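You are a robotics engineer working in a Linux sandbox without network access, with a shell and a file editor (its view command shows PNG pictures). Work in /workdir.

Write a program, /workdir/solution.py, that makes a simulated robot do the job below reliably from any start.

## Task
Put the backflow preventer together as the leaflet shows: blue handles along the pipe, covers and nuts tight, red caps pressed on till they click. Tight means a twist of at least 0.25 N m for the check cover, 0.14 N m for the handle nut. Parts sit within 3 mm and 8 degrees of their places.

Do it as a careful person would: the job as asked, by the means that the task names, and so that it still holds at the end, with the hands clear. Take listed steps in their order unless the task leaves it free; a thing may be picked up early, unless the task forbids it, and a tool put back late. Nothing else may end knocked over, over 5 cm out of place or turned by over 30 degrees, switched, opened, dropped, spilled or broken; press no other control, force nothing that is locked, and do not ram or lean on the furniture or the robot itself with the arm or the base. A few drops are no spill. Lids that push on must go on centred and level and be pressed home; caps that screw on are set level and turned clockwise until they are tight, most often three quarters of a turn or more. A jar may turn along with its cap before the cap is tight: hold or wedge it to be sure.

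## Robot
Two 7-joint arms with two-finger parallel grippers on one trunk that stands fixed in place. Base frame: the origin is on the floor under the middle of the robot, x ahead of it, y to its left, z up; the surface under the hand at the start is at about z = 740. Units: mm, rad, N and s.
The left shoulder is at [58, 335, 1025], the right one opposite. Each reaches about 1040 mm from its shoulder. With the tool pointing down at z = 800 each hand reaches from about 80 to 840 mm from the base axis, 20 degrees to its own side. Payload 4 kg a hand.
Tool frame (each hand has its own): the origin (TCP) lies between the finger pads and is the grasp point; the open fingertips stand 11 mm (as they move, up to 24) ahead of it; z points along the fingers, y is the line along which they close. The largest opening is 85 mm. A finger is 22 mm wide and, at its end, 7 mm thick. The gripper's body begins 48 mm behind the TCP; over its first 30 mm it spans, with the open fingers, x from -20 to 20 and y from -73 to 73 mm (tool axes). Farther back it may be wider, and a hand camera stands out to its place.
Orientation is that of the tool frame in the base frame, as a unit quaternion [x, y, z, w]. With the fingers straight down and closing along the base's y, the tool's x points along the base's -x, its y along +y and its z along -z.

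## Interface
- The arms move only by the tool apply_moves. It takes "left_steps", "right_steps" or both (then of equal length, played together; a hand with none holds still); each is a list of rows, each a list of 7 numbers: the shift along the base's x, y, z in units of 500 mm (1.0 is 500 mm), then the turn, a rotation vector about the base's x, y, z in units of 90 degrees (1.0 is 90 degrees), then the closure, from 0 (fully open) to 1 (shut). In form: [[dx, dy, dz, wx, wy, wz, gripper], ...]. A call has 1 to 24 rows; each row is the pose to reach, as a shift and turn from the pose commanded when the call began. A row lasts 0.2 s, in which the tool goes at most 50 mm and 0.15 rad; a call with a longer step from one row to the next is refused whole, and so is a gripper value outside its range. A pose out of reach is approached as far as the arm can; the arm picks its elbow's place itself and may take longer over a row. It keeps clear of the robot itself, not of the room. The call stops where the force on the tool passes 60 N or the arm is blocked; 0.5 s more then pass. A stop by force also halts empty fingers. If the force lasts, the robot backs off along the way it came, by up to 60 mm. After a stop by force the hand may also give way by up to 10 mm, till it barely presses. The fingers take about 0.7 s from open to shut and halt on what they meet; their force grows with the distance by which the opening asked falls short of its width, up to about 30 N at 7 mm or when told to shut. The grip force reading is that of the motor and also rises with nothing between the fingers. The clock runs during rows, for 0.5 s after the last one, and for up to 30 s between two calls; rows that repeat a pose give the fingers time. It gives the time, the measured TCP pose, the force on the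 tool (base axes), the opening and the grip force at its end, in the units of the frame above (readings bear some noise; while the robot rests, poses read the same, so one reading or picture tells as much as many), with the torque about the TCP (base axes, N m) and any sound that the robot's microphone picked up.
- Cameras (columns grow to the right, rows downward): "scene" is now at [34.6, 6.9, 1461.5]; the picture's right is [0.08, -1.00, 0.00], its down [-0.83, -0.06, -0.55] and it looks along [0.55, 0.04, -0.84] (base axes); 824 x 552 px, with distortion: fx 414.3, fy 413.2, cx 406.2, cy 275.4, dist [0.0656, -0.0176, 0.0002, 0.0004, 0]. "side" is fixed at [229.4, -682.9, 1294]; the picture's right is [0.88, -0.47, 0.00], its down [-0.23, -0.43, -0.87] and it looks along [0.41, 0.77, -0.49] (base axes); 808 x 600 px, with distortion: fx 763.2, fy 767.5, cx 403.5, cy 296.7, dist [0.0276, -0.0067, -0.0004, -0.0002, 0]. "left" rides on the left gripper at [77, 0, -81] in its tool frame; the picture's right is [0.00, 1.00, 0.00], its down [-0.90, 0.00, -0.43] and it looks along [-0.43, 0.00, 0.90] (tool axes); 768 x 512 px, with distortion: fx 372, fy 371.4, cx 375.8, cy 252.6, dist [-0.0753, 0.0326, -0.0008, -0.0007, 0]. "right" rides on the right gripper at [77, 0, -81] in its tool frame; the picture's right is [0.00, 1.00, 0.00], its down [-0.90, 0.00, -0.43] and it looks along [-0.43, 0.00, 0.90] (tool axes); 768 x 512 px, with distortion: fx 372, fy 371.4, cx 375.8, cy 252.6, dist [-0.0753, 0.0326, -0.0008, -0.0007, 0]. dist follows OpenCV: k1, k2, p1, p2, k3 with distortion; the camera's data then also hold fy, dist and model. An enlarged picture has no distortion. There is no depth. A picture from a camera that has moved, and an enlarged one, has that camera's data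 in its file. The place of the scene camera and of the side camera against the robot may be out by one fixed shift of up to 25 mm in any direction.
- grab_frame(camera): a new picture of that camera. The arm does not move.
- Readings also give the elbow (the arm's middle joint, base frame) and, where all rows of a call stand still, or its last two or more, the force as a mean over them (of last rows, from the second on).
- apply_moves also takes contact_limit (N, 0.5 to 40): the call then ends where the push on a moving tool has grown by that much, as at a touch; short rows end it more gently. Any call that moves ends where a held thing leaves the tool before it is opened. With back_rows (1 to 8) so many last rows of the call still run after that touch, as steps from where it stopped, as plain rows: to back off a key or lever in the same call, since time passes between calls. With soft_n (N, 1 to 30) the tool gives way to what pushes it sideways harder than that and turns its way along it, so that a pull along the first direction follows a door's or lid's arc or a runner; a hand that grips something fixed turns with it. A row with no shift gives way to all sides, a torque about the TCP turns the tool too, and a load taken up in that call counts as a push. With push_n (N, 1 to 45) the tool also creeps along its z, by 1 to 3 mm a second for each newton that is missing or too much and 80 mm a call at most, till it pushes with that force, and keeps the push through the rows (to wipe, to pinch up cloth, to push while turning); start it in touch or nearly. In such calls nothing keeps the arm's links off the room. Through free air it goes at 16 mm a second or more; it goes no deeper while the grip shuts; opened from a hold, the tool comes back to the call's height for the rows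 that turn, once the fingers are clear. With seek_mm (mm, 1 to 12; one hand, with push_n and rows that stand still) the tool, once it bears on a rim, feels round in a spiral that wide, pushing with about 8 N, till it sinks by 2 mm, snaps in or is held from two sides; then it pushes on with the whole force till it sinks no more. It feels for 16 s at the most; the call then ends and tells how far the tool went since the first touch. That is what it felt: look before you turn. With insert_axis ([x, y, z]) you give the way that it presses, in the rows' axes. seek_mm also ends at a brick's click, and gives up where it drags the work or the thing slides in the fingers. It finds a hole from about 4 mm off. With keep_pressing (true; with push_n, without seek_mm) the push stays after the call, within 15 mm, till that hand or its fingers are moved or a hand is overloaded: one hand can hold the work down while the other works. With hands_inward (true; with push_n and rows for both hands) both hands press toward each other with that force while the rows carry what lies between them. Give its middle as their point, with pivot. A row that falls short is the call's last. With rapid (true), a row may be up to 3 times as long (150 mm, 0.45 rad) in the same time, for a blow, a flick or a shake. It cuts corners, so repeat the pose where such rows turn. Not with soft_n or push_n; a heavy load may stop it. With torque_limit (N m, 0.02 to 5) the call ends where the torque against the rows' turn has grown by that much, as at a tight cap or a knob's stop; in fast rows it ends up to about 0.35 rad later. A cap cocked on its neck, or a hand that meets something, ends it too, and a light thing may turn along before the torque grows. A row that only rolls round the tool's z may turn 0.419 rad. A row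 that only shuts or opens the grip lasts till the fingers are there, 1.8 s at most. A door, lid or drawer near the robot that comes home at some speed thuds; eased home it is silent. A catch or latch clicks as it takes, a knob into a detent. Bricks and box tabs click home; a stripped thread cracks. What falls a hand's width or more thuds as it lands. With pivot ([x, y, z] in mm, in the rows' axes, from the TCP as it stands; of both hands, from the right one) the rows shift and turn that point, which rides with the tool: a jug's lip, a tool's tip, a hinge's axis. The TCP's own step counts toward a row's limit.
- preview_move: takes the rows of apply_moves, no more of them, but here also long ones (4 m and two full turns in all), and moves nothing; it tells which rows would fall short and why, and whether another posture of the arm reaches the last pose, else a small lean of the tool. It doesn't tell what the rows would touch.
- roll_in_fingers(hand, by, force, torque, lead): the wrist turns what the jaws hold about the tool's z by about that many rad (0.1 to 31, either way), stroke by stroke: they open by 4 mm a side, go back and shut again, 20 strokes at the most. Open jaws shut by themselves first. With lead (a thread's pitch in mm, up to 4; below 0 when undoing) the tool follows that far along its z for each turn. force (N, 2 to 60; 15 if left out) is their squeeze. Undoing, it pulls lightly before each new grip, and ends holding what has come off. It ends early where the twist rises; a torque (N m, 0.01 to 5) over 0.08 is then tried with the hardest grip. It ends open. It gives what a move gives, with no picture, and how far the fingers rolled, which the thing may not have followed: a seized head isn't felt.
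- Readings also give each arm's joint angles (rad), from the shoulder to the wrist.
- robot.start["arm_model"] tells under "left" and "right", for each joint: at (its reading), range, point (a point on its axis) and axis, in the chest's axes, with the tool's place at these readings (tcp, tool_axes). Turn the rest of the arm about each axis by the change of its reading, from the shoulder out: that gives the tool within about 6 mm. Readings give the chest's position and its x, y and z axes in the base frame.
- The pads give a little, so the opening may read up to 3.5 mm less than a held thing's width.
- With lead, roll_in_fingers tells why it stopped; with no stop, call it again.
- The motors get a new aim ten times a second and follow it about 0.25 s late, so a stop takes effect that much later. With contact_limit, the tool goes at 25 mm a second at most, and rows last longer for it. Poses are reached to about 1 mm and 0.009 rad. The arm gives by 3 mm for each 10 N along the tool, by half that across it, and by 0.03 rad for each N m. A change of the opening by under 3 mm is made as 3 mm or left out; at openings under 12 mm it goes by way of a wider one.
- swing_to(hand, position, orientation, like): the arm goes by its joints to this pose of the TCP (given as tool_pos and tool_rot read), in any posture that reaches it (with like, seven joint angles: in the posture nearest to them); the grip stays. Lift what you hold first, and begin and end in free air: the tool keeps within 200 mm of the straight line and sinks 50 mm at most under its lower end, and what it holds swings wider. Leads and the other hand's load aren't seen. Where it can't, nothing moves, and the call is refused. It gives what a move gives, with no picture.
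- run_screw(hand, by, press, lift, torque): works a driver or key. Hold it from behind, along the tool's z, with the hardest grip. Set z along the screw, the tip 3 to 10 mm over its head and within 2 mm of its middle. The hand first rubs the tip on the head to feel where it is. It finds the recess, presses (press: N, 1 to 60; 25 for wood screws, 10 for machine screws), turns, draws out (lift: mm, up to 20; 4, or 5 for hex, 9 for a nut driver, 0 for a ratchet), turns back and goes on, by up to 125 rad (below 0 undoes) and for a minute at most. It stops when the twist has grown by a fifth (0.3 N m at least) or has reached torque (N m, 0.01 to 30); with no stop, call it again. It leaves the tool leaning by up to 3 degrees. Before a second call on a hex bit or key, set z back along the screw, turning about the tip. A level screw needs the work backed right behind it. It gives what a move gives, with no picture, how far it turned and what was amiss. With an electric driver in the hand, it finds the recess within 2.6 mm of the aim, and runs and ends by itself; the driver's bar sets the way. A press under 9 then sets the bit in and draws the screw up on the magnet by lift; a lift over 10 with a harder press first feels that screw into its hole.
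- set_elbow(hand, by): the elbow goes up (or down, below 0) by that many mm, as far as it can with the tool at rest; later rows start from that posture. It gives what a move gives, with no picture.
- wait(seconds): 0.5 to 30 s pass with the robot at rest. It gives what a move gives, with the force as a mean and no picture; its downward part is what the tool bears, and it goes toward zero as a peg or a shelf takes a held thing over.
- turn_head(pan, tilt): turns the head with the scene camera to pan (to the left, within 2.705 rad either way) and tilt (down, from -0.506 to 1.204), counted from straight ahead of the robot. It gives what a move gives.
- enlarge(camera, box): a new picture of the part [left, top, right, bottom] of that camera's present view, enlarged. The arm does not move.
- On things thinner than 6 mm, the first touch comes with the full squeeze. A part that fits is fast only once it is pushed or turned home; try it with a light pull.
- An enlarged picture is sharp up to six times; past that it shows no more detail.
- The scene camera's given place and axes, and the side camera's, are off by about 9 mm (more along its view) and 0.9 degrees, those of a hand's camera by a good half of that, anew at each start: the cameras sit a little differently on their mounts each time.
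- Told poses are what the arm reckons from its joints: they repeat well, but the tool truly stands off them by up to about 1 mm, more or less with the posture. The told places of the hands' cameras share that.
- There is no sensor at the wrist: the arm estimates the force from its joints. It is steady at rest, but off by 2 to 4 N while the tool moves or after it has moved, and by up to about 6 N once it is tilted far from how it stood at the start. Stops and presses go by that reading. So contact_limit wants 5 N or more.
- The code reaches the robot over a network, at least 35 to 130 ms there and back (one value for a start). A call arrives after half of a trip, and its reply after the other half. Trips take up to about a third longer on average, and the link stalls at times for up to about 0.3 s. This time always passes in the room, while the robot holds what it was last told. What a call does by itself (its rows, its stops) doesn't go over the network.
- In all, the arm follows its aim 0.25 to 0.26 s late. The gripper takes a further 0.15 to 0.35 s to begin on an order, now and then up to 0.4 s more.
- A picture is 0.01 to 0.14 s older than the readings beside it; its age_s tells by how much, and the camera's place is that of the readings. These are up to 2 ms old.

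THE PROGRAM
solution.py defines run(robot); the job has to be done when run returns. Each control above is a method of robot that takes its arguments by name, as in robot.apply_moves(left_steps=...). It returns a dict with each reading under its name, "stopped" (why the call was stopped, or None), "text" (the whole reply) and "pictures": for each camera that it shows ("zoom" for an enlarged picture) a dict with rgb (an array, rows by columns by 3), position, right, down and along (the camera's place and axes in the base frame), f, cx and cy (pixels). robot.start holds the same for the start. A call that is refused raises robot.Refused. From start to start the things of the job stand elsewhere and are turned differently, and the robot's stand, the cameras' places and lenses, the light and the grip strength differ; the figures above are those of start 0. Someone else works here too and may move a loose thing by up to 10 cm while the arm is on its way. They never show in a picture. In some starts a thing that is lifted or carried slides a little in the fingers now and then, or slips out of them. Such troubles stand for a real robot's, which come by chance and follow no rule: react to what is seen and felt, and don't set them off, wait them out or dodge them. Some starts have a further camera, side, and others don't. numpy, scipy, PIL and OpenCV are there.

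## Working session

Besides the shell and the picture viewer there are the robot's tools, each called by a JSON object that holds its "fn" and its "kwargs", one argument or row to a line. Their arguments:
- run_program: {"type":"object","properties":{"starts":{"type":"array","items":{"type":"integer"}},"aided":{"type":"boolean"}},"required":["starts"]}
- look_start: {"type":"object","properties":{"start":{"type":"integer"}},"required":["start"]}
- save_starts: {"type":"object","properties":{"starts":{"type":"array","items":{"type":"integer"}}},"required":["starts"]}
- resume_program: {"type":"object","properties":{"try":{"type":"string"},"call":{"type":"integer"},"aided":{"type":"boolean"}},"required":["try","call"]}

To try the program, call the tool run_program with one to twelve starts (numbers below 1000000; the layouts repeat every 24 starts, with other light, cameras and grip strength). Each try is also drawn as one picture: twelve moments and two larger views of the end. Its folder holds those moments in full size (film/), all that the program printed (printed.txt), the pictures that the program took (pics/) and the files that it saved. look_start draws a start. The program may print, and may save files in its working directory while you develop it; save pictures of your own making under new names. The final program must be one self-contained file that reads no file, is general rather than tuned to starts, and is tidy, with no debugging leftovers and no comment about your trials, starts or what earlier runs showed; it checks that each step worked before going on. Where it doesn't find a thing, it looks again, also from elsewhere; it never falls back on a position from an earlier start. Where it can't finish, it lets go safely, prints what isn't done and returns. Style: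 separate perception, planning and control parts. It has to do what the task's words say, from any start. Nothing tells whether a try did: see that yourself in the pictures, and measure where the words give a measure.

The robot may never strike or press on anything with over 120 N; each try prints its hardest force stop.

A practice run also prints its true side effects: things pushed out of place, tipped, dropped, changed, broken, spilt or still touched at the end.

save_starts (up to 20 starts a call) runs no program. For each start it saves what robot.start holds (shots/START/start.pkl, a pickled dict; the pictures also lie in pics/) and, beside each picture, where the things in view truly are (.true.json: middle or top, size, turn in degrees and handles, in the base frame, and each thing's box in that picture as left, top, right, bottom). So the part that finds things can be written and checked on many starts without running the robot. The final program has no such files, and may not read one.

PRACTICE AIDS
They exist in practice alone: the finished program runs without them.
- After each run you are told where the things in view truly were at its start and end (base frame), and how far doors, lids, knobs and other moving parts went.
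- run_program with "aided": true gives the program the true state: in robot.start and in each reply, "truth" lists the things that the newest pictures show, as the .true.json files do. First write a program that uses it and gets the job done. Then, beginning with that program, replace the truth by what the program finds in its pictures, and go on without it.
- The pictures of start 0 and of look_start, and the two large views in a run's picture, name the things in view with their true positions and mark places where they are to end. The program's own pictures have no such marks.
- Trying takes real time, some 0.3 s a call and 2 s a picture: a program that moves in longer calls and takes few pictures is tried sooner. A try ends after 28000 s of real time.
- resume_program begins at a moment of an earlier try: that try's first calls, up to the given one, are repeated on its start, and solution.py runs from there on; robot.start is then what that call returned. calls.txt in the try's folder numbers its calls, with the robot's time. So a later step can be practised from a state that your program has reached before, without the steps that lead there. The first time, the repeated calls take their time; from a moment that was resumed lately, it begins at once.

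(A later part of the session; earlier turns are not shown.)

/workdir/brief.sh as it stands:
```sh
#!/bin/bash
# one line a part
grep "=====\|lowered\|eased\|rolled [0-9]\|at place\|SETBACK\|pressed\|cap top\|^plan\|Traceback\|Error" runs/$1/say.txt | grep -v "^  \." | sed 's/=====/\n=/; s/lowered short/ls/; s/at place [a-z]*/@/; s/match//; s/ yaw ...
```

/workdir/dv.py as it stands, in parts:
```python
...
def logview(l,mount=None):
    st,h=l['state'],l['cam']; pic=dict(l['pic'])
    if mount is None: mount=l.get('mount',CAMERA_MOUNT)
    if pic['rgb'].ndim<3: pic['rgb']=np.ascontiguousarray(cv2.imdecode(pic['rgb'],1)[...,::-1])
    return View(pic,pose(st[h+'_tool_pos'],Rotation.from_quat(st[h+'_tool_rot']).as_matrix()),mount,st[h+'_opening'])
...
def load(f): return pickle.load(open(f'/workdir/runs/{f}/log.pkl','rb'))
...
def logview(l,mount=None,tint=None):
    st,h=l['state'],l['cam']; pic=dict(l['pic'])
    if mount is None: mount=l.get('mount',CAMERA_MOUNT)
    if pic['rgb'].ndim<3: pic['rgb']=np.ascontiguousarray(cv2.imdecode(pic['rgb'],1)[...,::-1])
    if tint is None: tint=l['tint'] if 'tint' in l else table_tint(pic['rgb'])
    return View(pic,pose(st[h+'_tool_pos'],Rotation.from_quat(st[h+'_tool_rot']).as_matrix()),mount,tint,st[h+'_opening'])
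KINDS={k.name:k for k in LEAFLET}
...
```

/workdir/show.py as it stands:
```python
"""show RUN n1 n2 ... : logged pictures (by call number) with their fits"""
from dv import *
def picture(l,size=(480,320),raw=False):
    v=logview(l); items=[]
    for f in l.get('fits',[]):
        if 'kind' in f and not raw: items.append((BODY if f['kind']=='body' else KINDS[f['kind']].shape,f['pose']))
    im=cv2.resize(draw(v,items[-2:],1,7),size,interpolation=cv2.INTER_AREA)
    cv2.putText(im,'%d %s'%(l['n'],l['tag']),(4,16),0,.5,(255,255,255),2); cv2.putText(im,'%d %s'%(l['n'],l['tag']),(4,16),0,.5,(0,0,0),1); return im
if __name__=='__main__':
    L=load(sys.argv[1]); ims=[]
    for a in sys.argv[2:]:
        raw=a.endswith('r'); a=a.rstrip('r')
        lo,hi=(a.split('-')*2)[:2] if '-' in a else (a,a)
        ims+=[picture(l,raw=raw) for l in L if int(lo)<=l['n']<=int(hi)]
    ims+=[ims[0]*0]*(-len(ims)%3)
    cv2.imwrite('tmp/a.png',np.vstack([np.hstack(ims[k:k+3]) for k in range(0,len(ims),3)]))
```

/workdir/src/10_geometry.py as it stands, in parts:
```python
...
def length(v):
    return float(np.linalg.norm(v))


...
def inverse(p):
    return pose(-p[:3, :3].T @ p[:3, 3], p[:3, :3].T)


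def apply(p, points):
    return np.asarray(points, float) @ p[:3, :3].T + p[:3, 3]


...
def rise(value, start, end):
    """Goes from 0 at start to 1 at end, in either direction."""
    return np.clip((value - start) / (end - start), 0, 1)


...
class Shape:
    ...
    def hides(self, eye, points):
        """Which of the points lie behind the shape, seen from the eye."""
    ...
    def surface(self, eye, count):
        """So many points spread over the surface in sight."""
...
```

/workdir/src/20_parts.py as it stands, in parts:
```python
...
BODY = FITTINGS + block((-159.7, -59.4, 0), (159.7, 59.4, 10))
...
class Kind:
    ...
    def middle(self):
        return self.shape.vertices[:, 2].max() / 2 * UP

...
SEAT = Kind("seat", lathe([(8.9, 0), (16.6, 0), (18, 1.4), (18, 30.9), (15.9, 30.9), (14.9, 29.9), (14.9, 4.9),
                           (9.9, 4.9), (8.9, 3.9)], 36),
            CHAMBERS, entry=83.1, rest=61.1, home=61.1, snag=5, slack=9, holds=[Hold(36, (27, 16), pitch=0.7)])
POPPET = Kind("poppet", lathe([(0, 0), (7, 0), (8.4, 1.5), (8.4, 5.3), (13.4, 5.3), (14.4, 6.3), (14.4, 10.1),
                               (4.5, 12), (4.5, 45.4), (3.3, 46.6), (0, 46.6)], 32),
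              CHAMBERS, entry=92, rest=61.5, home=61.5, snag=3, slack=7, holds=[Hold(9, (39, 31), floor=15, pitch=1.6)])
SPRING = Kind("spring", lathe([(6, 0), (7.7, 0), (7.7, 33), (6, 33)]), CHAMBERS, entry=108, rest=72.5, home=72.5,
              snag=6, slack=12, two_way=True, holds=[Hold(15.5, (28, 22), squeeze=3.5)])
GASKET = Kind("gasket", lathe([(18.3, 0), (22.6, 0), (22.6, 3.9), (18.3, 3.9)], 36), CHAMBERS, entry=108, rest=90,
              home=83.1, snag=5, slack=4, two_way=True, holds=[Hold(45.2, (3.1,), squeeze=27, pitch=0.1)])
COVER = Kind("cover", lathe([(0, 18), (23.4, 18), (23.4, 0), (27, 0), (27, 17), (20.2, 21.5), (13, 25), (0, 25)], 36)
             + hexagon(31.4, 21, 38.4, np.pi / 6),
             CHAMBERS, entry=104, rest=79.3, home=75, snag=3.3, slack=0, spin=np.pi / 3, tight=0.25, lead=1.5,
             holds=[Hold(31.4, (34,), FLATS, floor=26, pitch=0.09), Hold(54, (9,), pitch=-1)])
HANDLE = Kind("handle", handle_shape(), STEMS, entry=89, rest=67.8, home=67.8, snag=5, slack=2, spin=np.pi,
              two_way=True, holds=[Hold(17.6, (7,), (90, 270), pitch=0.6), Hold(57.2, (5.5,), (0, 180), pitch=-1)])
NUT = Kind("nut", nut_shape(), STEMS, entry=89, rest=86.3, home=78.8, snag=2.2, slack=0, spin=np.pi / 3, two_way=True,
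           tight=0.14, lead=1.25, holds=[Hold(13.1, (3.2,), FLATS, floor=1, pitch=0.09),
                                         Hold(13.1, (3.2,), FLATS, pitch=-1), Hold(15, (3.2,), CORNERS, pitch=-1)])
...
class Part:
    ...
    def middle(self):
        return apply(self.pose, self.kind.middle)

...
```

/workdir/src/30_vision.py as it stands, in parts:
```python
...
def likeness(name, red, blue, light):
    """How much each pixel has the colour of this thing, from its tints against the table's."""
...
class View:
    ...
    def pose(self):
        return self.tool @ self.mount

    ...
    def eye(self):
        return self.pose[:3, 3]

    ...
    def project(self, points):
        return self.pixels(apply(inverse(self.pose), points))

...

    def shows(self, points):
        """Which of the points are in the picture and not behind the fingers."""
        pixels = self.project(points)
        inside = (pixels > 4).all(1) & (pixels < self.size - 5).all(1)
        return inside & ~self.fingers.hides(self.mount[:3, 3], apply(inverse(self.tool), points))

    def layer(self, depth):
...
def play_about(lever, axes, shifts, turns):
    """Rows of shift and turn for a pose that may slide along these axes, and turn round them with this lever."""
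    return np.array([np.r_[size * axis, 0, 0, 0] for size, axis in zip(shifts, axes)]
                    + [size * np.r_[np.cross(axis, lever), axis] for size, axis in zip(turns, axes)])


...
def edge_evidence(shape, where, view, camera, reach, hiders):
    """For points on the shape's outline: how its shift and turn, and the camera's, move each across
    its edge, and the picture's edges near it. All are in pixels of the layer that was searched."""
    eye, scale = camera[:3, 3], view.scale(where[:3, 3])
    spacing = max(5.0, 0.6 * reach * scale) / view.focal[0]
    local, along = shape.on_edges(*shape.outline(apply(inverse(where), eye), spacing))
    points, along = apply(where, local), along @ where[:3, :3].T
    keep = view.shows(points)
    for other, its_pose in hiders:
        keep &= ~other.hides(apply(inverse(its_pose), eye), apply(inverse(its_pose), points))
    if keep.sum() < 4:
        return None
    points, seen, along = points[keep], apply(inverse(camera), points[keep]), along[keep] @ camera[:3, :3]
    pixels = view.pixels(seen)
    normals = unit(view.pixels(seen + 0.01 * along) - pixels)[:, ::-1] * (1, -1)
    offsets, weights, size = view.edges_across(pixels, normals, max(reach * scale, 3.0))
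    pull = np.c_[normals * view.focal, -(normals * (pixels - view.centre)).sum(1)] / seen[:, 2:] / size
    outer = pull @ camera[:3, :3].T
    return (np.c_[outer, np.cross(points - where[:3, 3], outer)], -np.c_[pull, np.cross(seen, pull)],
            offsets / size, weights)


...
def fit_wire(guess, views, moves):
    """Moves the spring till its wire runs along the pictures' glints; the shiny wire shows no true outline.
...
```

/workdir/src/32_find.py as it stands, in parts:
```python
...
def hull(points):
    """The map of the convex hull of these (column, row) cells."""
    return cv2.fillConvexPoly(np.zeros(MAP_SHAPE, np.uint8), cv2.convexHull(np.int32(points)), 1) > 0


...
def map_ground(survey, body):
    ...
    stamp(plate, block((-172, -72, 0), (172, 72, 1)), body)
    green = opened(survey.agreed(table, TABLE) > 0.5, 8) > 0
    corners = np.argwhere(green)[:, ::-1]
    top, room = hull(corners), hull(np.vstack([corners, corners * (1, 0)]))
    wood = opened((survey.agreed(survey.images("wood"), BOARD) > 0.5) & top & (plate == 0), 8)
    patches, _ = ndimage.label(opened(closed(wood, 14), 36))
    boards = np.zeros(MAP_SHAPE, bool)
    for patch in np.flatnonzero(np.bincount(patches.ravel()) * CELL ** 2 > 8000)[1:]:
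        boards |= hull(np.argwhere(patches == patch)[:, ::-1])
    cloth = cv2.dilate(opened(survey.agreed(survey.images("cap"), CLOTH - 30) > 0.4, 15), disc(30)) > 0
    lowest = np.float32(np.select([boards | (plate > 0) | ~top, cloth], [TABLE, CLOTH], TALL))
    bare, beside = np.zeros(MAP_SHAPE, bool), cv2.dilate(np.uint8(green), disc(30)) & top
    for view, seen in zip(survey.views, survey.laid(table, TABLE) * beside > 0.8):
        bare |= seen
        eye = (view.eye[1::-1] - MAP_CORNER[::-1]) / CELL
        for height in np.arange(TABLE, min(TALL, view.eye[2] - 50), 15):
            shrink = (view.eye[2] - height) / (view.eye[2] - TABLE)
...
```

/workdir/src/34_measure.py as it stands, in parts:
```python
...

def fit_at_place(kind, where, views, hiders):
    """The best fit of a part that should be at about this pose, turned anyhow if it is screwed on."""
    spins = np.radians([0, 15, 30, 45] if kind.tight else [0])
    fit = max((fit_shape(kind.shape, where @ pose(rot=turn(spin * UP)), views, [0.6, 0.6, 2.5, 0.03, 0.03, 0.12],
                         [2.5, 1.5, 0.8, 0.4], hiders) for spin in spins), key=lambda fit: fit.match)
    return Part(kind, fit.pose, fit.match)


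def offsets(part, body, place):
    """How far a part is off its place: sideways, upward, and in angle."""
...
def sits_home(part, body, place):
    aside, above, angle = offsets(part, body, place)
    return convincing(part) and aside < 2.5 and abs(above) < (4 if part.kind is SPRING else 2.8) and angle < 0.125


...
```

View /workdir/tmp/a.png

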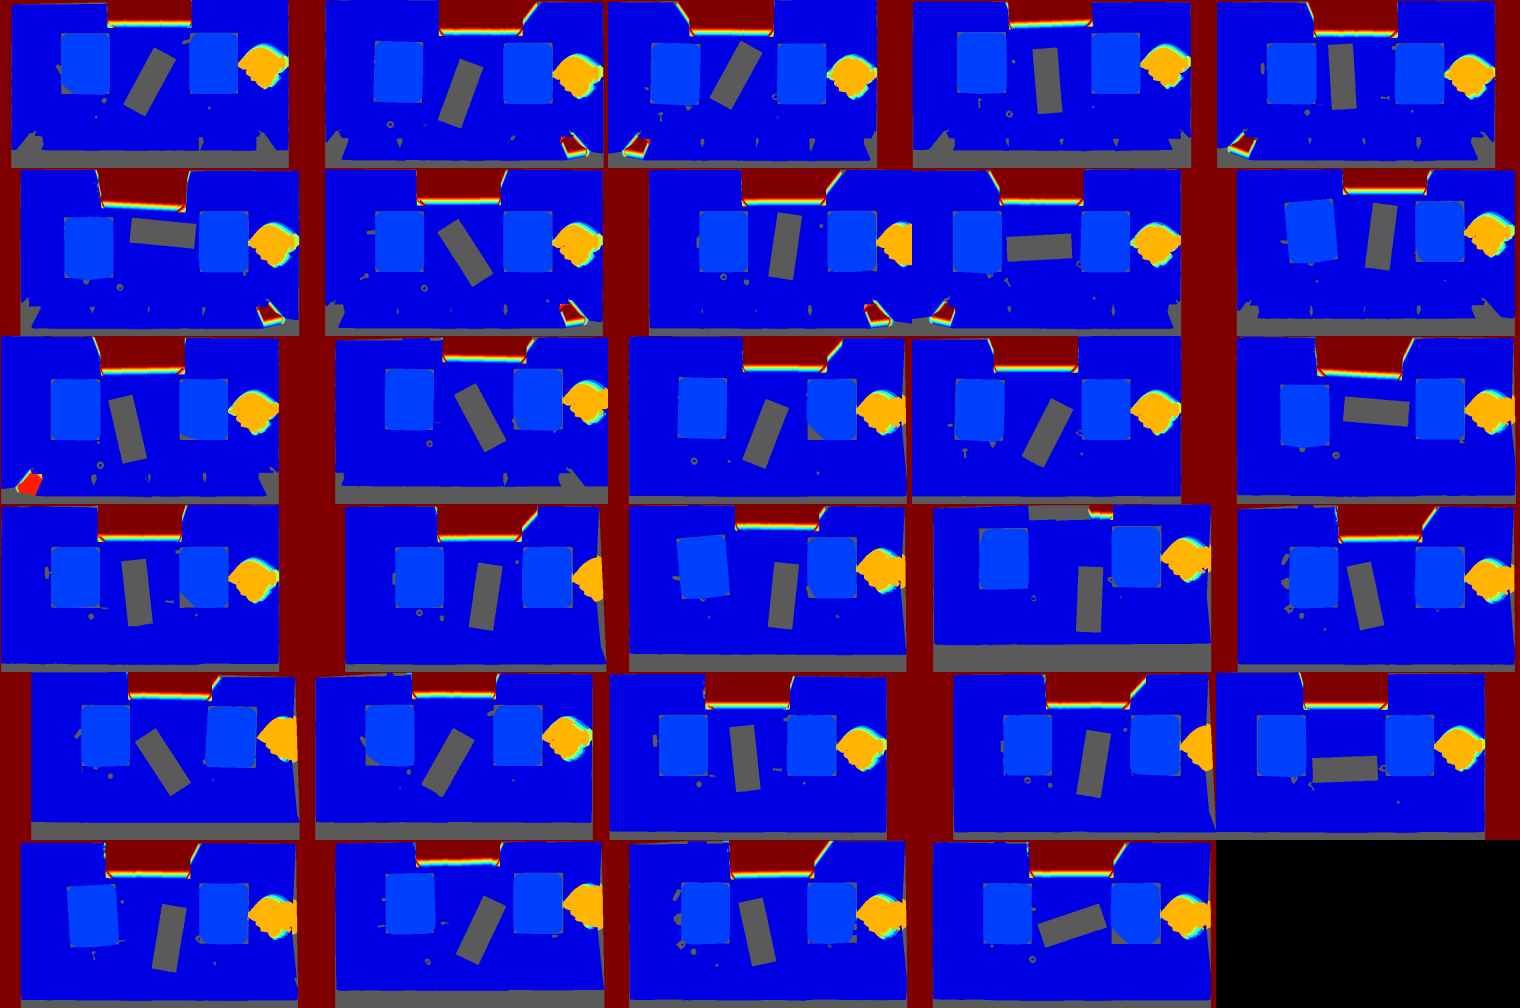

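```bash
cd /workdir && python3 - <<'EOF'
def sub(f,a,b,n=1):
    s=open(f).read(); assert s.count(a)>=1,(f,a); open(f,'w').write(s.replace(a,b) if n==0 else s.replace(a,b,n))
sub('src/32_find.py','''        boards |= hull(np.argwhere(patches == patch)[:, ::-1])''','''        boards |= hull(np.rint(cv2.boxPoints(cv2.minAreaRect(np.float32(np.argwhere(patches == patch)[:, ::-1])))))''')
sub('src/34_measure.py','''def fit_at_place(''','''def colour_share(part, views, hiders):
    """How much of the part's surface in sight has the colour that it should have."""
    samples = []
    for view in views:
        points = apply(part.pose, part.kind.shape.surface(apply(inverse(part.pose), view.eye), 400))
        columns, rows = np.int32(view.project(points[view.shows(points, hiders)])).T
        samples += list(likeness(part.kind.name, *(tint[rows, columns] for tint in view.colours)))
    return float(np.sum(samples)) / max(len(samples), 10)


def fit_at_place(''')
f='src/30_vision.py'
sub(f,'''    def shows(self, points):
        """Which of the points are in the picture and not behind the fingers."""
        pixels = self.project(points)
        inside = (pixels > 4).all(1) & (pixels < self.size - 5).all(1)
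        return inside & ~self.fingers.hides(self.mount[:3, 3], apply(inverse(self.tool), points))
''','''    def shows(self, points, hiders=()):
        """Which of the points are in the picture, and neither behind the fingers nor behind these solids."""
        pixels = self.project(points)
        shown = (pixels > 4).all(1) & (pixels < self.size - 5).all(1)
        for shape, where in [(self.fingers, self.tool), *hiders]:
            shown &= ~shape.hides(apply(inverse(where), self.eye), apply(inverse(where), points))
        return shown
''')
sub(f,'''    keep = view.shows(points)
    for other, its_pose in hiders:
        keep &= ~other.hides(apply(inverse(its_pose), eye), apply(inverse(its_pose), points))
''','''    keep = view.shows(points, hiders)
''')
EOF
cat > t_place.py <<'EOF'
from rs import *
res={}
order=[SEAT,POPPET,SPRING,GASKET,COVER]
for run in sys.argv[1:]:
    L=load(run); body=None; fitted={}
    for l in L:
        for f in l.get('fits',[]):
            if f.get('what')=='body': body=f['pose']
            if f.get('what')=='place' and body is not None and l['box'] is not None:
                k=KINDS[f['kind']]; p=Part(k,f['pose']); place=min(k.places,key=lambda q:length(apply(body,(*q,0))[:2]-p.middle[:2]))
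                if (k,place) in fitted or not sits_home(p,body,place): continue
                v=[logview(l)]
                def test(kind,pos):
                    hid=[(BODY,body)]+[(kk.shape,body@pose((*pp,kk.home))) for kk,pp in fitted if (kk,pp)!=(kind,place)]
                    q=fit_at_place(kind,body@pose((*place,kind.home)),v,hid); c=colour_share(q,v,hid)
                    if kind is SPRING: c=fit_wire(q.pose,v,play_about(-q.pose[:3,:3]@SPRING.middle,np.eye(3),[.7,.7,1],[.03]*3)).match
                    res.setdefault((kind.name,pos),[]).append((q.match,c))
                test(k,1); fitted[k,place]=1
                nxt={SEAT:[POPPET],POPPET:[SPRING],SPRING:[GASKET],GASKET:[COVER],HANDLE:[NUT]}.get(k,[])
                for kk in nxt: test(kk,0)
for key in sorted(res):
    a=np.array(res[key]); o=np.argsort(a[:,1]); o=o[:7] if key[1] else o[::-1][:7]
    print(key,len(a),'match %.2f..%.2f'%(a[:,0].min(),a[:,0].max()),' '.join('%.2f/%.2f'%tuple(a[i]) for i in o),'med %.2f'%np.median(a[:,1]))
EOF
timeout 570 python3 t_place.py 026_start48 026_start55 026_start56 026_start64 026_start66 026_start67 024_start33 024_start39 024_start46 024_start42 023_start26 023_start29
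```

```text
('cap', 1) 36 match 0.66..0.88 0.82/0.62 0.74/0.68 0.74/0.83 0.81/0.83 0.75/0.87 0.74/0.89 0.79/0.90 med 0.97
('cover', 0) 22 match 0.13..0.22 0.20/0.34 0.22/0.32 0.22/0.29 0.17/0.23 0.22/0.23 0.17/0.19 0.16/0.19 med 0.17
('cover', 1) 24 match 0.72..0.81 0.77/0.51 0.78/0.51 0.78/0.52 0.77/0.56 0.79/0.67 0.77/0.68 0.76/0.70 med 0.74
('gasket', 0) 24 match 0.53..0.72 0.65/0.01 0.66/0.01 0.62/0.01 0.63/0.01 0.66/0.00 0.68/0.00 0.57/0.00 med 0.00
('gasket', 1) 22 match 0.51..0.76 0.52/0.00 0.68/0.23 0.73/0.66 0.60/0.78 0.66/0.79 0.72/0.80 0.69/0.82 med 0.85
('handle', 1) 23 match 0.67..0.81 0.72/0.37 0.77/0.81 0.71/0.84 0.75/0.87 0.75/0.87 0.71/0.89 0.71/0.90 med 0.91
('nut', 0) 23 match 0.25..0.44 0.37/0.15 0.34/0.14 0.29/0.14 0.44/0.14 0.30/0.14 0.30/0.13 0.26/0.13 med 0.11
('nut', 1) 23 match 0.70..0.90 0.84/0.40 0.70/0.56 0.85/0.58 0.80/0.58 0.83/0.62 0.85/0.62 0.81/0.63 med 0.66
('poppet', 0) 24 match 0.10..0.27 0.19/0.00 0.22/0.00 0.18/0.00 0.20/0.00 0.27/0.00 0.15/0.00 0.10/0.00 med 0.00
('poppet', 1) 24 match 0.13..0.88 0.13/0.00 0.62/0.55 0.65/0.58 0.71/0.70 0.74/0.72 0.72/0.72 0.59/0.74 med 0.75
('seat', 1) 24 match 0.72..0.86 0.80/0.28 0.80/0.29 0.80/0.30 0.80/0.30 0.80/0.32 0.84/0.32 0.73/0.39 med 0.45
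('spring', 0) 24 match 0.12..0.24 0.14/0.23 0.19/0.23 0.20/0.23 0.21/0.22 0.21/0.22 0.21/0.21 0.19/0.20 med 0.20
('spring', 1) 24 match 0.19..0.73 0.19/0.06 0.30/0.15 0.52/0.51 0.52/0.54 0.51/0.55 0.66/0.58 0.48/0.60 med 0.62
```

```bash
cd /workdir && python3 - <<'EOF'
def sub(f,a,b,n=1):
    s=open(f).read(); assert s.count(a)>=1,(f,a); open(f,'w').write(s.replace(a,b) if n==0 else s.replace(a,b,n))
sub('src/34_measure.py','''    return Part(kind, fit.pose, fit.match)


def offsets''','''    return Part(kind, fit.pose, fit.match * rise(colour_share(Part(kind, fit.pose), views, hiders), 0.03, 0.13))


def offsets''')
sub('src/34_measure.py','''    """The best fit of a part that should be at about this pose, turned anyhow if it is screwed on."""''','''    """The best fit of a part that should be at about this pose, turned anyhow if it is screwed on.
    The edges of an empty place may fit too, so the match counts only with the right colour."""''')
EOF
awk '/===== gasket left/{f=1} f{print} /===== (gasket right|cover)/{if(f)exit}' runs/026_start52/say.txt | sed 's/stops so far.*71 N//' | grep -v "o0.0/2" | cut -c1-200 | head -70
```

```text
===== gasket left (42, 0) [623. 402. 755.] 1314.5 real 1581
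  .677 1328.7  left_st=10 [611.2, 405.8, 852.6] F[1.1, 0.0, -1.2] T0.11 o40.0/0.0 q[0.0, 1.0, 0.5] 
  .679 1334.1  left_st=23 [618.9, 409.9, 853.1] F[-0.6, -0.3, 0.1] T0.19 o40.0/0.0 q[0.5, 1.0, -1.4] 
inspect gasket [621.48 401.7  759.42] moved [-1.45 -0.14  4.49] foot 749.0 tilt 22.5 match 0.60 out 0.63
  .681 1339.9  left_st=23 [617.5, 402.2, 853.2] F[0.8, -0.7, -1.1] T0.01 o40.0/0.0 q[-0.1, 0.8, 0.7] 
  .682 1343.9  left_st=17 [616.4, 396.0, 853.6] F[0.3, -0.7, -0.2] T0.08 o40.0/0.0 q[-0.4, 0.8, 2.0] 
inspect gasket [621.32 401.57 758.81] moved [-1.61 -0.27  3.88] foot 748.4 tilt 22.4 match 0.60 out 0.71
plan (0, 3.1, 5) w 45.2 cost 5.1 lean 22 -> (42, 0) cost 0.0 drop 0.0 lean 0
  .684 1350.0  left_st=23 [610.2, 404.0, 786.0] F[0.9, -0.9, 0.3] T-0.13 o54.7/0.1 q[-0.2, 0.2, 0.7] 
last look match 0.51 all 0.58 [ 0.18 -0.09 -0.05]
  .686 1351.4  left_st=3 [610.3, 404.0, 786.2] F[1.0, -0.9, 0.4] T-0.13 o54.7/0.1 q[-0.2, 0.2, 0.7] 
  .687 1353.2  contact=6.0 left_st=6 [615.2, 403.9, 775.9] F[0.6, 1.0, 1.0] T0.02 o54.7/0.1 q[-0.2, 0.2, 0.7] 
  .688 1354.6  left_st=2 [615.2, 403.9, 775.9] F[0.5, 0.7, 0.3] T0.1 o45.3/33.8 q[-0.2, 0.2, 0.7] 
  .689 1357.2  contact=15 left_st=10 [615.3, 404.0, 801.1] F[-0.6, -0.8, -0.4] T0.12 o21.6/10.7 q[-0.2, 0.3, 0.7] 
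  .691 1360.6  left_st=13 [630.1, 145.4, 878.1] F[1.2, -2.2, -0.6] T-0.14 o21.6/10.5 q[0.1, 1.2, 0.1] 
body [-0.29 -0.55 -1.71] [0.   0.02 0.37] z 738.20 match 0.64
  .693 1362.0  left_st=3 [629.4, 143.8, 873.1] F[1.7, -2.1, 0.2] T-0.09 o21.6/9.5 q[0.1, 1.2, 0.1] 
body [-0.14 -0.27  0.06] [-0.05 -0.05 -0.09] z 738.26 match 0.66
correct [-0.29  0.23 -0.49] [ 0.23 -0.04  0.24]
  .696 1363.6  left_st=3 [629.5, 143.9, 872.2] F[2.0, -2.0, 0.1] T-0.03 o21.6/10.5 q[0.1, 1.2, 0.1] 
  .697 1365.0  contact=6.0 left_st=14 [629.2, 144.8, 863.9] F[1.9, -2.4, -0.2] T0.16 o17.9/0.1 q[0.1, 1.1, 0.1]  stopped in row 5 (left hand): the held thing left the tool; the commanded pose is now t
SETBACK gasket Missing the gasket has slipped from the hand
  .698 1366.2  left_st=2 [629.1, 144.8, 863.9] F[1.7, -2.2, -0.3] T0.13 o26.0/0.1 q[0.1, 1.1, 0.1] 
  .699 1368.0  left_st=6 [629.5, 145.0, 894.0] F[1.4, -0.6, 0.5] T-0.18 o26.0/0.1 q[0.1, 1.2, 0.1] 
survey body [588.4  136.   739.98] 11.92735760235877 0.6574835917038135
stock cover[648. 503. 766.] t0 r0.81; cover[ 598. -209.  768.] t0 r0.71; handle[ 682. -128.  754.] t0 r0.87; handle[676. 604. 747.] t96 r0.70; gasket[ 615. -100.  761.] t0 r0.57; spring[ 464. -142.  7
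slide [0. 0. 0.]
inspect gasket [626.44 135.87 825.86] moved [-3.06 -8.74 -2.17] foot 809.4 tilt 41.6 match 0.49 out 0.40
inspect gasket [626.77 136.32 825.78] moved [-2.73 -8.29 -2.25] foot 809.1 tilt 42.5 match 0.45 out 0.43
  at place gasket [-0.84  0.2  -3.12] tilt 0.9 yaw -0 match 0.61 no
  at place gasket [-3.83 -6.35  1.26] tilt 42.4 yaw -15 match 0.45 no
  .733 1432.9  left_st=13 [629.7, 144.3, 861.1] F[1.9, -1.1, 1.1] T-0.02 o60.0/0.1 q[-0.4, 1.2, 1.3] 
body [-0.89 -0.34 -1.31] [ 0.04 -0.03  0.14] z 738.67 match 0.67
  .735 1434.3  left_st=3 [628.7, 145.1, 858.9] F[1.4, -1.4, 0.9] T-0.2 o60.0/0.0 q[-0.4, 1.2, 1.3] 
  .736 1436.1  contact=5 left_st=6 [628.5, 144.8, 844.5] F[1.3, -1.0, 0.8] T-0.06 o60.0/0.1 q[-0.4, 1.1, 1.3] 
  .737 1437.8  left_st=2 [628.4, 144.8, 844.7] F[2.0, -0.4, 0.5] T-0.09 o45.3/0.1 q[-0.4, 1.1, 1.3] 
  .738 1439.2  left_st=2 [628.4, 144.8, 844.7] F[2.2, -0.4, 0.3] T-0.09 o52.0/0.1 q[-0.4, 1.1, 1.3] 
  .739 1440.9  left_st=5 [628.8, 144.6, 862.5] F[0.9, -0.4, 0.9] T0.02 o52.0/0.0 q[-0.4, 1.2, 1.3] 
  .740 1442.3  left_st=2 [628.8, 144.5, 862.5] F[0.9, -0.6, 0.8] T0.01 o38.0/0.2 q[-0.4, 1.2, 1.3] 
  .741 1444.2  contact=9 left_st=9 [628.7, 144.9, 858.4] F[0.1, -0.1, 3.6] T-0.08 o38.9/2.2 q[-0.4, 1.1, 1.3]  stopped in row 7 (left hand): TOUCH
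pressed gasket left 10.40
  .743 1446.4  left_st=6 [628.5, 144.8, 893.3] F[2.4, -0.9, 0.4] T-0.11 o38.0/0.0 q[-0.4, 1.2, 1.3] 
  .744 1447.8  left_st=2 [628.5, 144.9, 893.2] F[2.3, -0.9, 0.4] T-0.09 o60.0/0.1 q[-0.4, 1.2, 1.3] 
  .745 1452.0  left_st=18 [628.5, 144.2, 859.2] F[1.5, -1.2, 1.1] T-0.04 o60.0/0.0 q[0.0, 1.1, -0.1] 
body [ 0.02 -0.23 -0.16] [-0.04  0.11  0.13] z 738.51 match 0.63
  .747 1453.4  left_st=3 [628.5, 144.2, 859.5] F[1.3, -0.7, 1.1] T0.09 o60.0/0.2 q[0.0, 1.1, -0.1] 
  .748 1455.3  contact=5 left_st=6 [628.7, 144.5, 844.2] F[1.4, -1.2, 1.3] T0.06 o60.0/0.1 q[0.0, 1.1, -0.1] 
  .749 1456.7  left_st=2 [628.7, 144.5, 844.2] F[1.3, -1.2, 1.2] T0.08 o45.3/0.0 q[0.0, 1.1, -0.1] 
  .750 1457.9  left_st=2 [628.7, 144.5, 844.2] F[1.3, -1.3, 1.2] T0.07 o52.0/0.1 q[0.0, 1.1, -0.1] 
  .751 1459.5  left_st=5 [629.1, 144.2, 861.9] F[1.7, -0.7, -0.5] T0.03 o52.0/0.0 q[0.0, 1.1, -0.1] 
  .752 1461.1  left_st=2 [629.1, 144.2, 861.8] F[2.1, -0.5, -0.5] T0.03 o38.0/0.1 q[0.0, 1.1, -0.1] 
  .753 1463.5  contact=9 left_st=9 [628.3, 144.6, 846.6] F[1.8, -1.1, 1.5] T0.01 o38.0/0.1 q[-0.0, 1.1, -0.1] 
pressed gasket left 0.00
  .755 1465.6  left_st=6 [628.4, 144.5, 882.7] F[1.5, 0.1, -0.4] T-0.09 o38.0/0.1 q[-0.0, 1.2, -0.1] 
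  .756 1467.2  left_st=2 [628.4, 144.5, 882.6] F[1.3, 0.1, -0.2] T-0.07 o60.0/0.0 q[-0.0, 1.2, -0.1] 
  at place gasket [ 0.86 -0.13 -1.56] tilt 1.6 yaw -0 match 0.62 HOME
  .758 1468.9  left_st=4 [617.0, 148.8, 923.7] F[0.4, -1.8, 0.1] T-0.15 o60.0/0.2 q[-0.0, 1.3, 0.0] 
  .760 1474.3  left_st=23 [623.9, 151.7, 924.6] F[1.4, -0.3, 0.6] T0.11 o60.0/0.1 q[0.5, 1.1, -2.0] 
inspect gasket [626.08 135.96 824.64] moved [-2.49 -8.34 -1.93] foot 807.5 tilt 44.0 match 0.45 out 0.34
  .762 1480.0  left_st=23 [622.6, 143.7, 924.0] F[0.9, -0.1, 0.5] T-0.02 o60.0/0.1 q[-0.1, 1.0, 0.2] 
  .763 1484.1  left_st=17 [621.9, 137.9, 924.5] F[1.1, -0.3, 0.2] T0.06 o60.0/0.1 q[-0.4, 1.2, 1.7] 
inspect gasket [626.19 134.64 827.76] moved [-2.39 -9.66  1.19] foot 812.3 tilt 38.3 match 0.61 out 0.62
  at place gasket [-0.12  0.39 -1.65] tilt 0.3 yaw -1 match 0.58 HOME
  at place gasket [-3.83 -7.86  4.61] tilt 38.3 yaw -15 match 0.61 no
===== gasket right (-42, 0) [ 615. -100.  761.] 1484.1 real 1771
```

```bash
cd /workdir && rm -f tmp/a.png; python3 show.py 026_start52 678r 680r 685 690r 694r 728-732r 742r 763r
```

```text
(no output)
```

View /workdir/tmp/a.png

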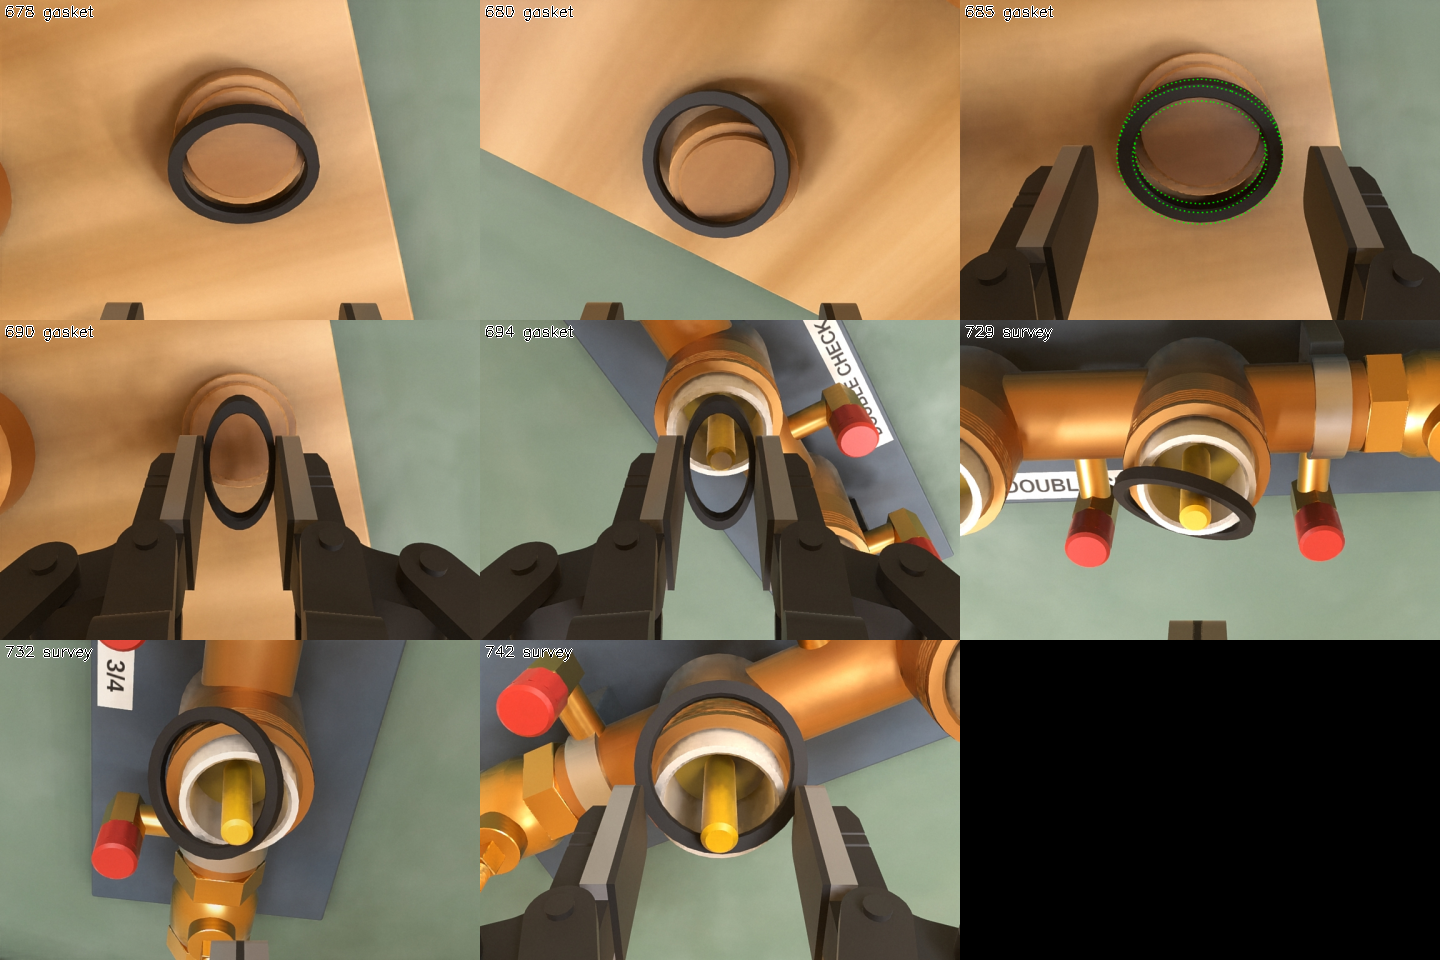

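```bash
cd /workdir && for r in 62 64; do ./brief.sh 026_start$r 420 | grep "^poppet"; done; ./brief.sh 026_start48 300 | grep "^cap"; echo; awk '/===== poppet left/{f++} f==1{print}' runs/026_start62/say.txt | grep -v "o0.0/2" | cut -c1-200 | sed -n '7,20p'; echo;  awk '/===== poppet left/{f++} f==1{print}' runs/026_start64/say.txt | grep -v "o0.0/2" | cut -c1-200 | sed -n '7,19p'
```

```text
poppet left (42, 0) [440. 367. 751.] 424.0 real 513 plan (90, 39, 2) w 9 cost 28.3 lean 21 -> (42, 0) cost 54.5 drop 3.3 lean 90 SETBACK poppet Setback the fingers did not close on the poppet as planned 
poppet left (42, 0) [441. 367. 753.] 465.2 real 549 SETBACK poppet Missing the poppet is not where it was seen 
poppet left (-42, 0) [419. 327. 751.] 513.9 real 613 plan (70, 39, 2) w 9 cost 19.1 lean 35 -> (-42, 0) cost 33.9 drop 3.4 lean 70 ls 20.49 [-0.01 -0.41] ls 0.29 [-0.24 -0.24]  @ [0.36 0.3 0.15] tilt 0.5 0.68 HOME 
poppet right (42, 0) [ 536. -299. 772.] 579.1 real 698  ls 0.34 [ 0.01 -0.13]  @ [-0.01 0.29 0.86] tilt 0.2 0.76 HOME 
poppet right (-42, 0) [ 596. -324. 762.] 408.2 real 511  ls 0.39 [-0.27 -1. ]  @ [ 0.33 -0.01 0.79] tilt 1.5 0.61 HOME 
poppet left (42, 0) [603. 141. 758.] 446.3 real 555 plan (-80, 39, 2) w 9 cost 10.4 lean 24 -> (42, 0) cost 43.4 drop 3.5 lean 80 SETBACK poppet Missing the poppet is not in the hand 
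poppet left (42, 0) [591. 72. 749.] 518.2 real 642 plan (-80, 39, 2) w 9 cost 10.2 lean 25 -> (42, 0) cost 43.4 drop 3.5 lean 80 ls 19.57 [ 0.15 -0.36] ls 18.92 [0.13 0.01] ls 19.36 [ 0.49 -0.37] ls 19.18 [ 0.57 -0.33] SETBACK poppet Setback the poppet does not go in  @ [-0.03 -0.73 -2.06] tilt 1.5 0.15 no  @ [-0.3 0.24 18.91] tilt 11.2 0.00 no 
poppet right (42, 0) [ 449. -141. 755.] 616.8 real 768 plan (-80, 39, 2) w 9 cost 10.6 lean 25 -> (42, 0) cost 43.4 drop 3.5 lean 80 ls -0.02 [0.07 0.3 ]  @ [0.12 0.05 0.42] tilt 1.0 0.91 HOME 
cap right (86, -40) [ 672. -284. 755.] 160.2 real 224  SETBACK cap Setback the fingers met something beside the cap 
cap right (86, -40) [ 673. -285. 757.] 197.7 real 270  ls 0.46 [0.02 0.42]  @ [-0.04 0.41 1.39] tilt 0.4 0.77 HOME cap top 73.21 [] cap top 72.11 ['heard: snap']  @ [ 0.29 -0.14 0.35] tilt 0.3 0.76 HOME 
cap left (0, -40) [739. 319. 759.] 247.0 real 343  ls 7.48 [ 0.33 -0.33] eased short 0.48  @ [0.16 0.08 1.9 ] tilt 0.3 0.66 HOME cap top 71.18 ['heard: snap']  @ [-0.03 0.17 0.82] tilt 0.2 0.74 HOME 
cap right (-86, -40) [ 809. -284. 754.] 304.4 real 410 plan (10, 11, 7) w 16.8 cost 1.4 lean 10 -> (-86, -40) cost 0.6 drop 0.0 lean 10 ls 0.50 [0.12 0.35]  @ [0.44 0.38 1.95] tilt 0.2 0.81 HOME cap top 73.20 [] cap top 72.20 ['heard: snap']  @ [ 0.1 -0.08 0.37] tilt 0.3 0.82 HOME 

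  .257 445.0  left_st=15 [439.5, 358.8, 848.5] F[-1.0, 1.1, 2.3] T-0.11 o39.6/0.1 q[-0.9, 1.0, 0.8]
inspect poppet [440.66 366.84 752.85] moved [ 0.43 -0.48  2.21] foot 742.3 tilt 104.8 match 0.62 out 0.81
plan (90, 39, 2) w 9 cost 28.3 lean 21 -> (42, 0) cost 54.5 drop 3.3 lean 90
  .259 451.0  left_st=23 [424.2, 368.6, 828.3] F[1.1, 0.1, 1.2] T0.0 o18.7/0.0 q[-0.4, 0.4, -1.1]
  .260 456.2  left_st=23 [413.3, 376.3, 792.3] F[0.5, -0.2, 1.4] T0.19 o18.7/0.0 q[-0.4, 0.1, -2.0]
last look match 0.84 all 0.64 [-0.3   0.19 -0.27]
  .262 457.5  left_st=3 [412.3, 377.2, 791.9] F[-0.4, -0.9, 1.8] T0.12 o18.7/0.0 q[-0.5, 0.1, -2.0]
  .263 460.1  contact=6.0 left_st=10 [419.9, 371.6, 769.1] F[-0.7, 0.2, 2.9] T0.17 o18.7/0.1 q[-0.5, -0.0, -2.0]
SETBACK poppet Setback the fingers did not close on the poppet as planned
  .265 463.4  left_st=2 [418.6, 371.1, 771.6] F[0.3, 0.0, 1.8] T-0.04 o7.9/0.2 q[-0.5, 0.0, -2.0]
  .266 465.2  left_st=6 [410.5, 378.4, 799.2] F[0.0, 0.1, 1.5] T-0.05 o7.9/0.0 q[-0.4, 0.2, -2.0]

  .283 468.0  left_st=15 [596.5, 135.5, 856.7] F[1.6, -1.3, 2.1] T-0.03 o40.0/0.1 q[-0.6, 1.1, 1.5]
inspect poppet [603.63 140.32 752.03] moved [ 0.29 -1.05 -6.21] foot 741.4 tilt 104.5 match 0.67 out 0.62
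plan (-80, 39, 2) w 9 cost 10.4 lean 24 -> (42, 0) cost 43.4 drop 3.5 lean 80
  .285 474.0  left_st=23 [602.9, 117.4, 825.5] F[0.8, -1.6, 3.0] T0.0 o19.2/0.1 q[0.1, 1.2, -0.9]
  .286 477.8  left_st=16 [605.7, 107.8, 785.6] F[0.8, -1.3, 3.9] T0.03 o18.9/0.2 q[0.4, 1.3, -2.1]
last look match 0.63 all 0.66 [-0.09 -0.06  0.05]
  .288 479.0  left_st=3 [605.6, 107.9, 786.0] F[0.5, -2.1, 3.0] T-0.1 o19.2/0.1 q[0.4, 1.3, -2.1]
  .289 481.1  contact=6.0 left_st=8 [605.5, 116.1, 768.4] F[0.8, -1.9, 3.5] T-0.02 o18.9/0.2 q[0.4, 1.3, -2.1]
  .290 482.5  left_st=2 [605.6, 116.0, 768.8] F[1.0, -2.4, 4.2] T-0.01 o8.3/34.3 q[0.4, 1.3, -2.1]
SETBACK poppet Missing the poppet is not in the hand
  .292 486.2  left_st=2 [604.8, 116.5, 793.2] F[1.5, -1.1, 1.1] T-0.09 o8.0/0.0 q[0.4, 1.3, -2.1]
  .293 488.0  left_st=6 [605.6, 104.1, 821.1] F[1.6, -0.7, 1.0] T-0.02 o8.0/0.1 q[0.4, 1.4, -2.1]
survey body [568.94 -45.11 739.99] 154.61967407923152 0.6622425040758005
```

```bash
cd /workdir && for r in runs/02[346]_*; do grep -h -B1 "contact=5 .*_s.*=10 " $r/say.txt | grep -A1 "contact=6" | grep -v "^--" | python3 -c "
import sys,re
L=[(float(re.search(r'\[[-\d.]+, [-\d.]+, ([\d.]+)\]',l).group(1)),'TOUCH' in l) for l in sys.stdin]
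print(' '.join('%.1f%s'%(a[0]-b[0],'T' if b[1] else '') for a,b in zip(L[::2],L[1::2])),end=' | ')"; done; echo; grep -h "^gasket" <(for r in runs/02[346]_*; do ./brief.sh ${r#runs/} 600; done) | grep -o "ls [-0-9.]* \[[^]]*\]" | tr '\n' ' '
```

```text
5.4 5.1 | 4.0 4.5 | 3.9T 3.1T |  |  | 3.7 4.3 | 4.5 3.9 | 4.1 | 4.4 4.8 | 4.6 3.4 | 4.5 | 2.8T 4.2 | 3.7 3.5 | 4.1 | 4.2 4.7 | 3.3T 2.1T | 3.2 5.3 | 
ls 2.15 [ 0.53 -0.19] ls 0.12 [0.37 0.3 ] ls -0.22 [-0.27 -0.18] ls 0.04 [-0.12 0.12] ls 1.84 [0.27 0.12] ls 1.72 [-0.55 0.63] ls -0.01 [-0.05 0.44] ls 2.93 [-0.8 -0.2] ls 1.77 [0.23 0.15] ls 2.09 [0.27 0.53] ls 15.42 [ 0.52 -0.44] ls 5.05 [0.02 0.4 ] ls 1.15 [ 0.69 -0.03] ls 0.44 [0.21 0.52] ls 1.96 [0.52 0.56] ls 1.95 [0.09 0.08] ls 0.52 [0.16 0.76] ls 0.30 [-0.32 -0.59] ls 0.98 [-0.11 0.53] ls 0.40 [ 0.35 -0.21] ls 1.70 [-0.27 -0.03] ls 3.18 [0.62 0.53] ls 2.00 [ 0.09 -0.48] ls 1.60 [-0.54 0.02] ls -0.10 [-0.03 -0.83] ls 0.45 [ 0.4 -0.1] ls 0.23 [-0.09 -0.07] 
```

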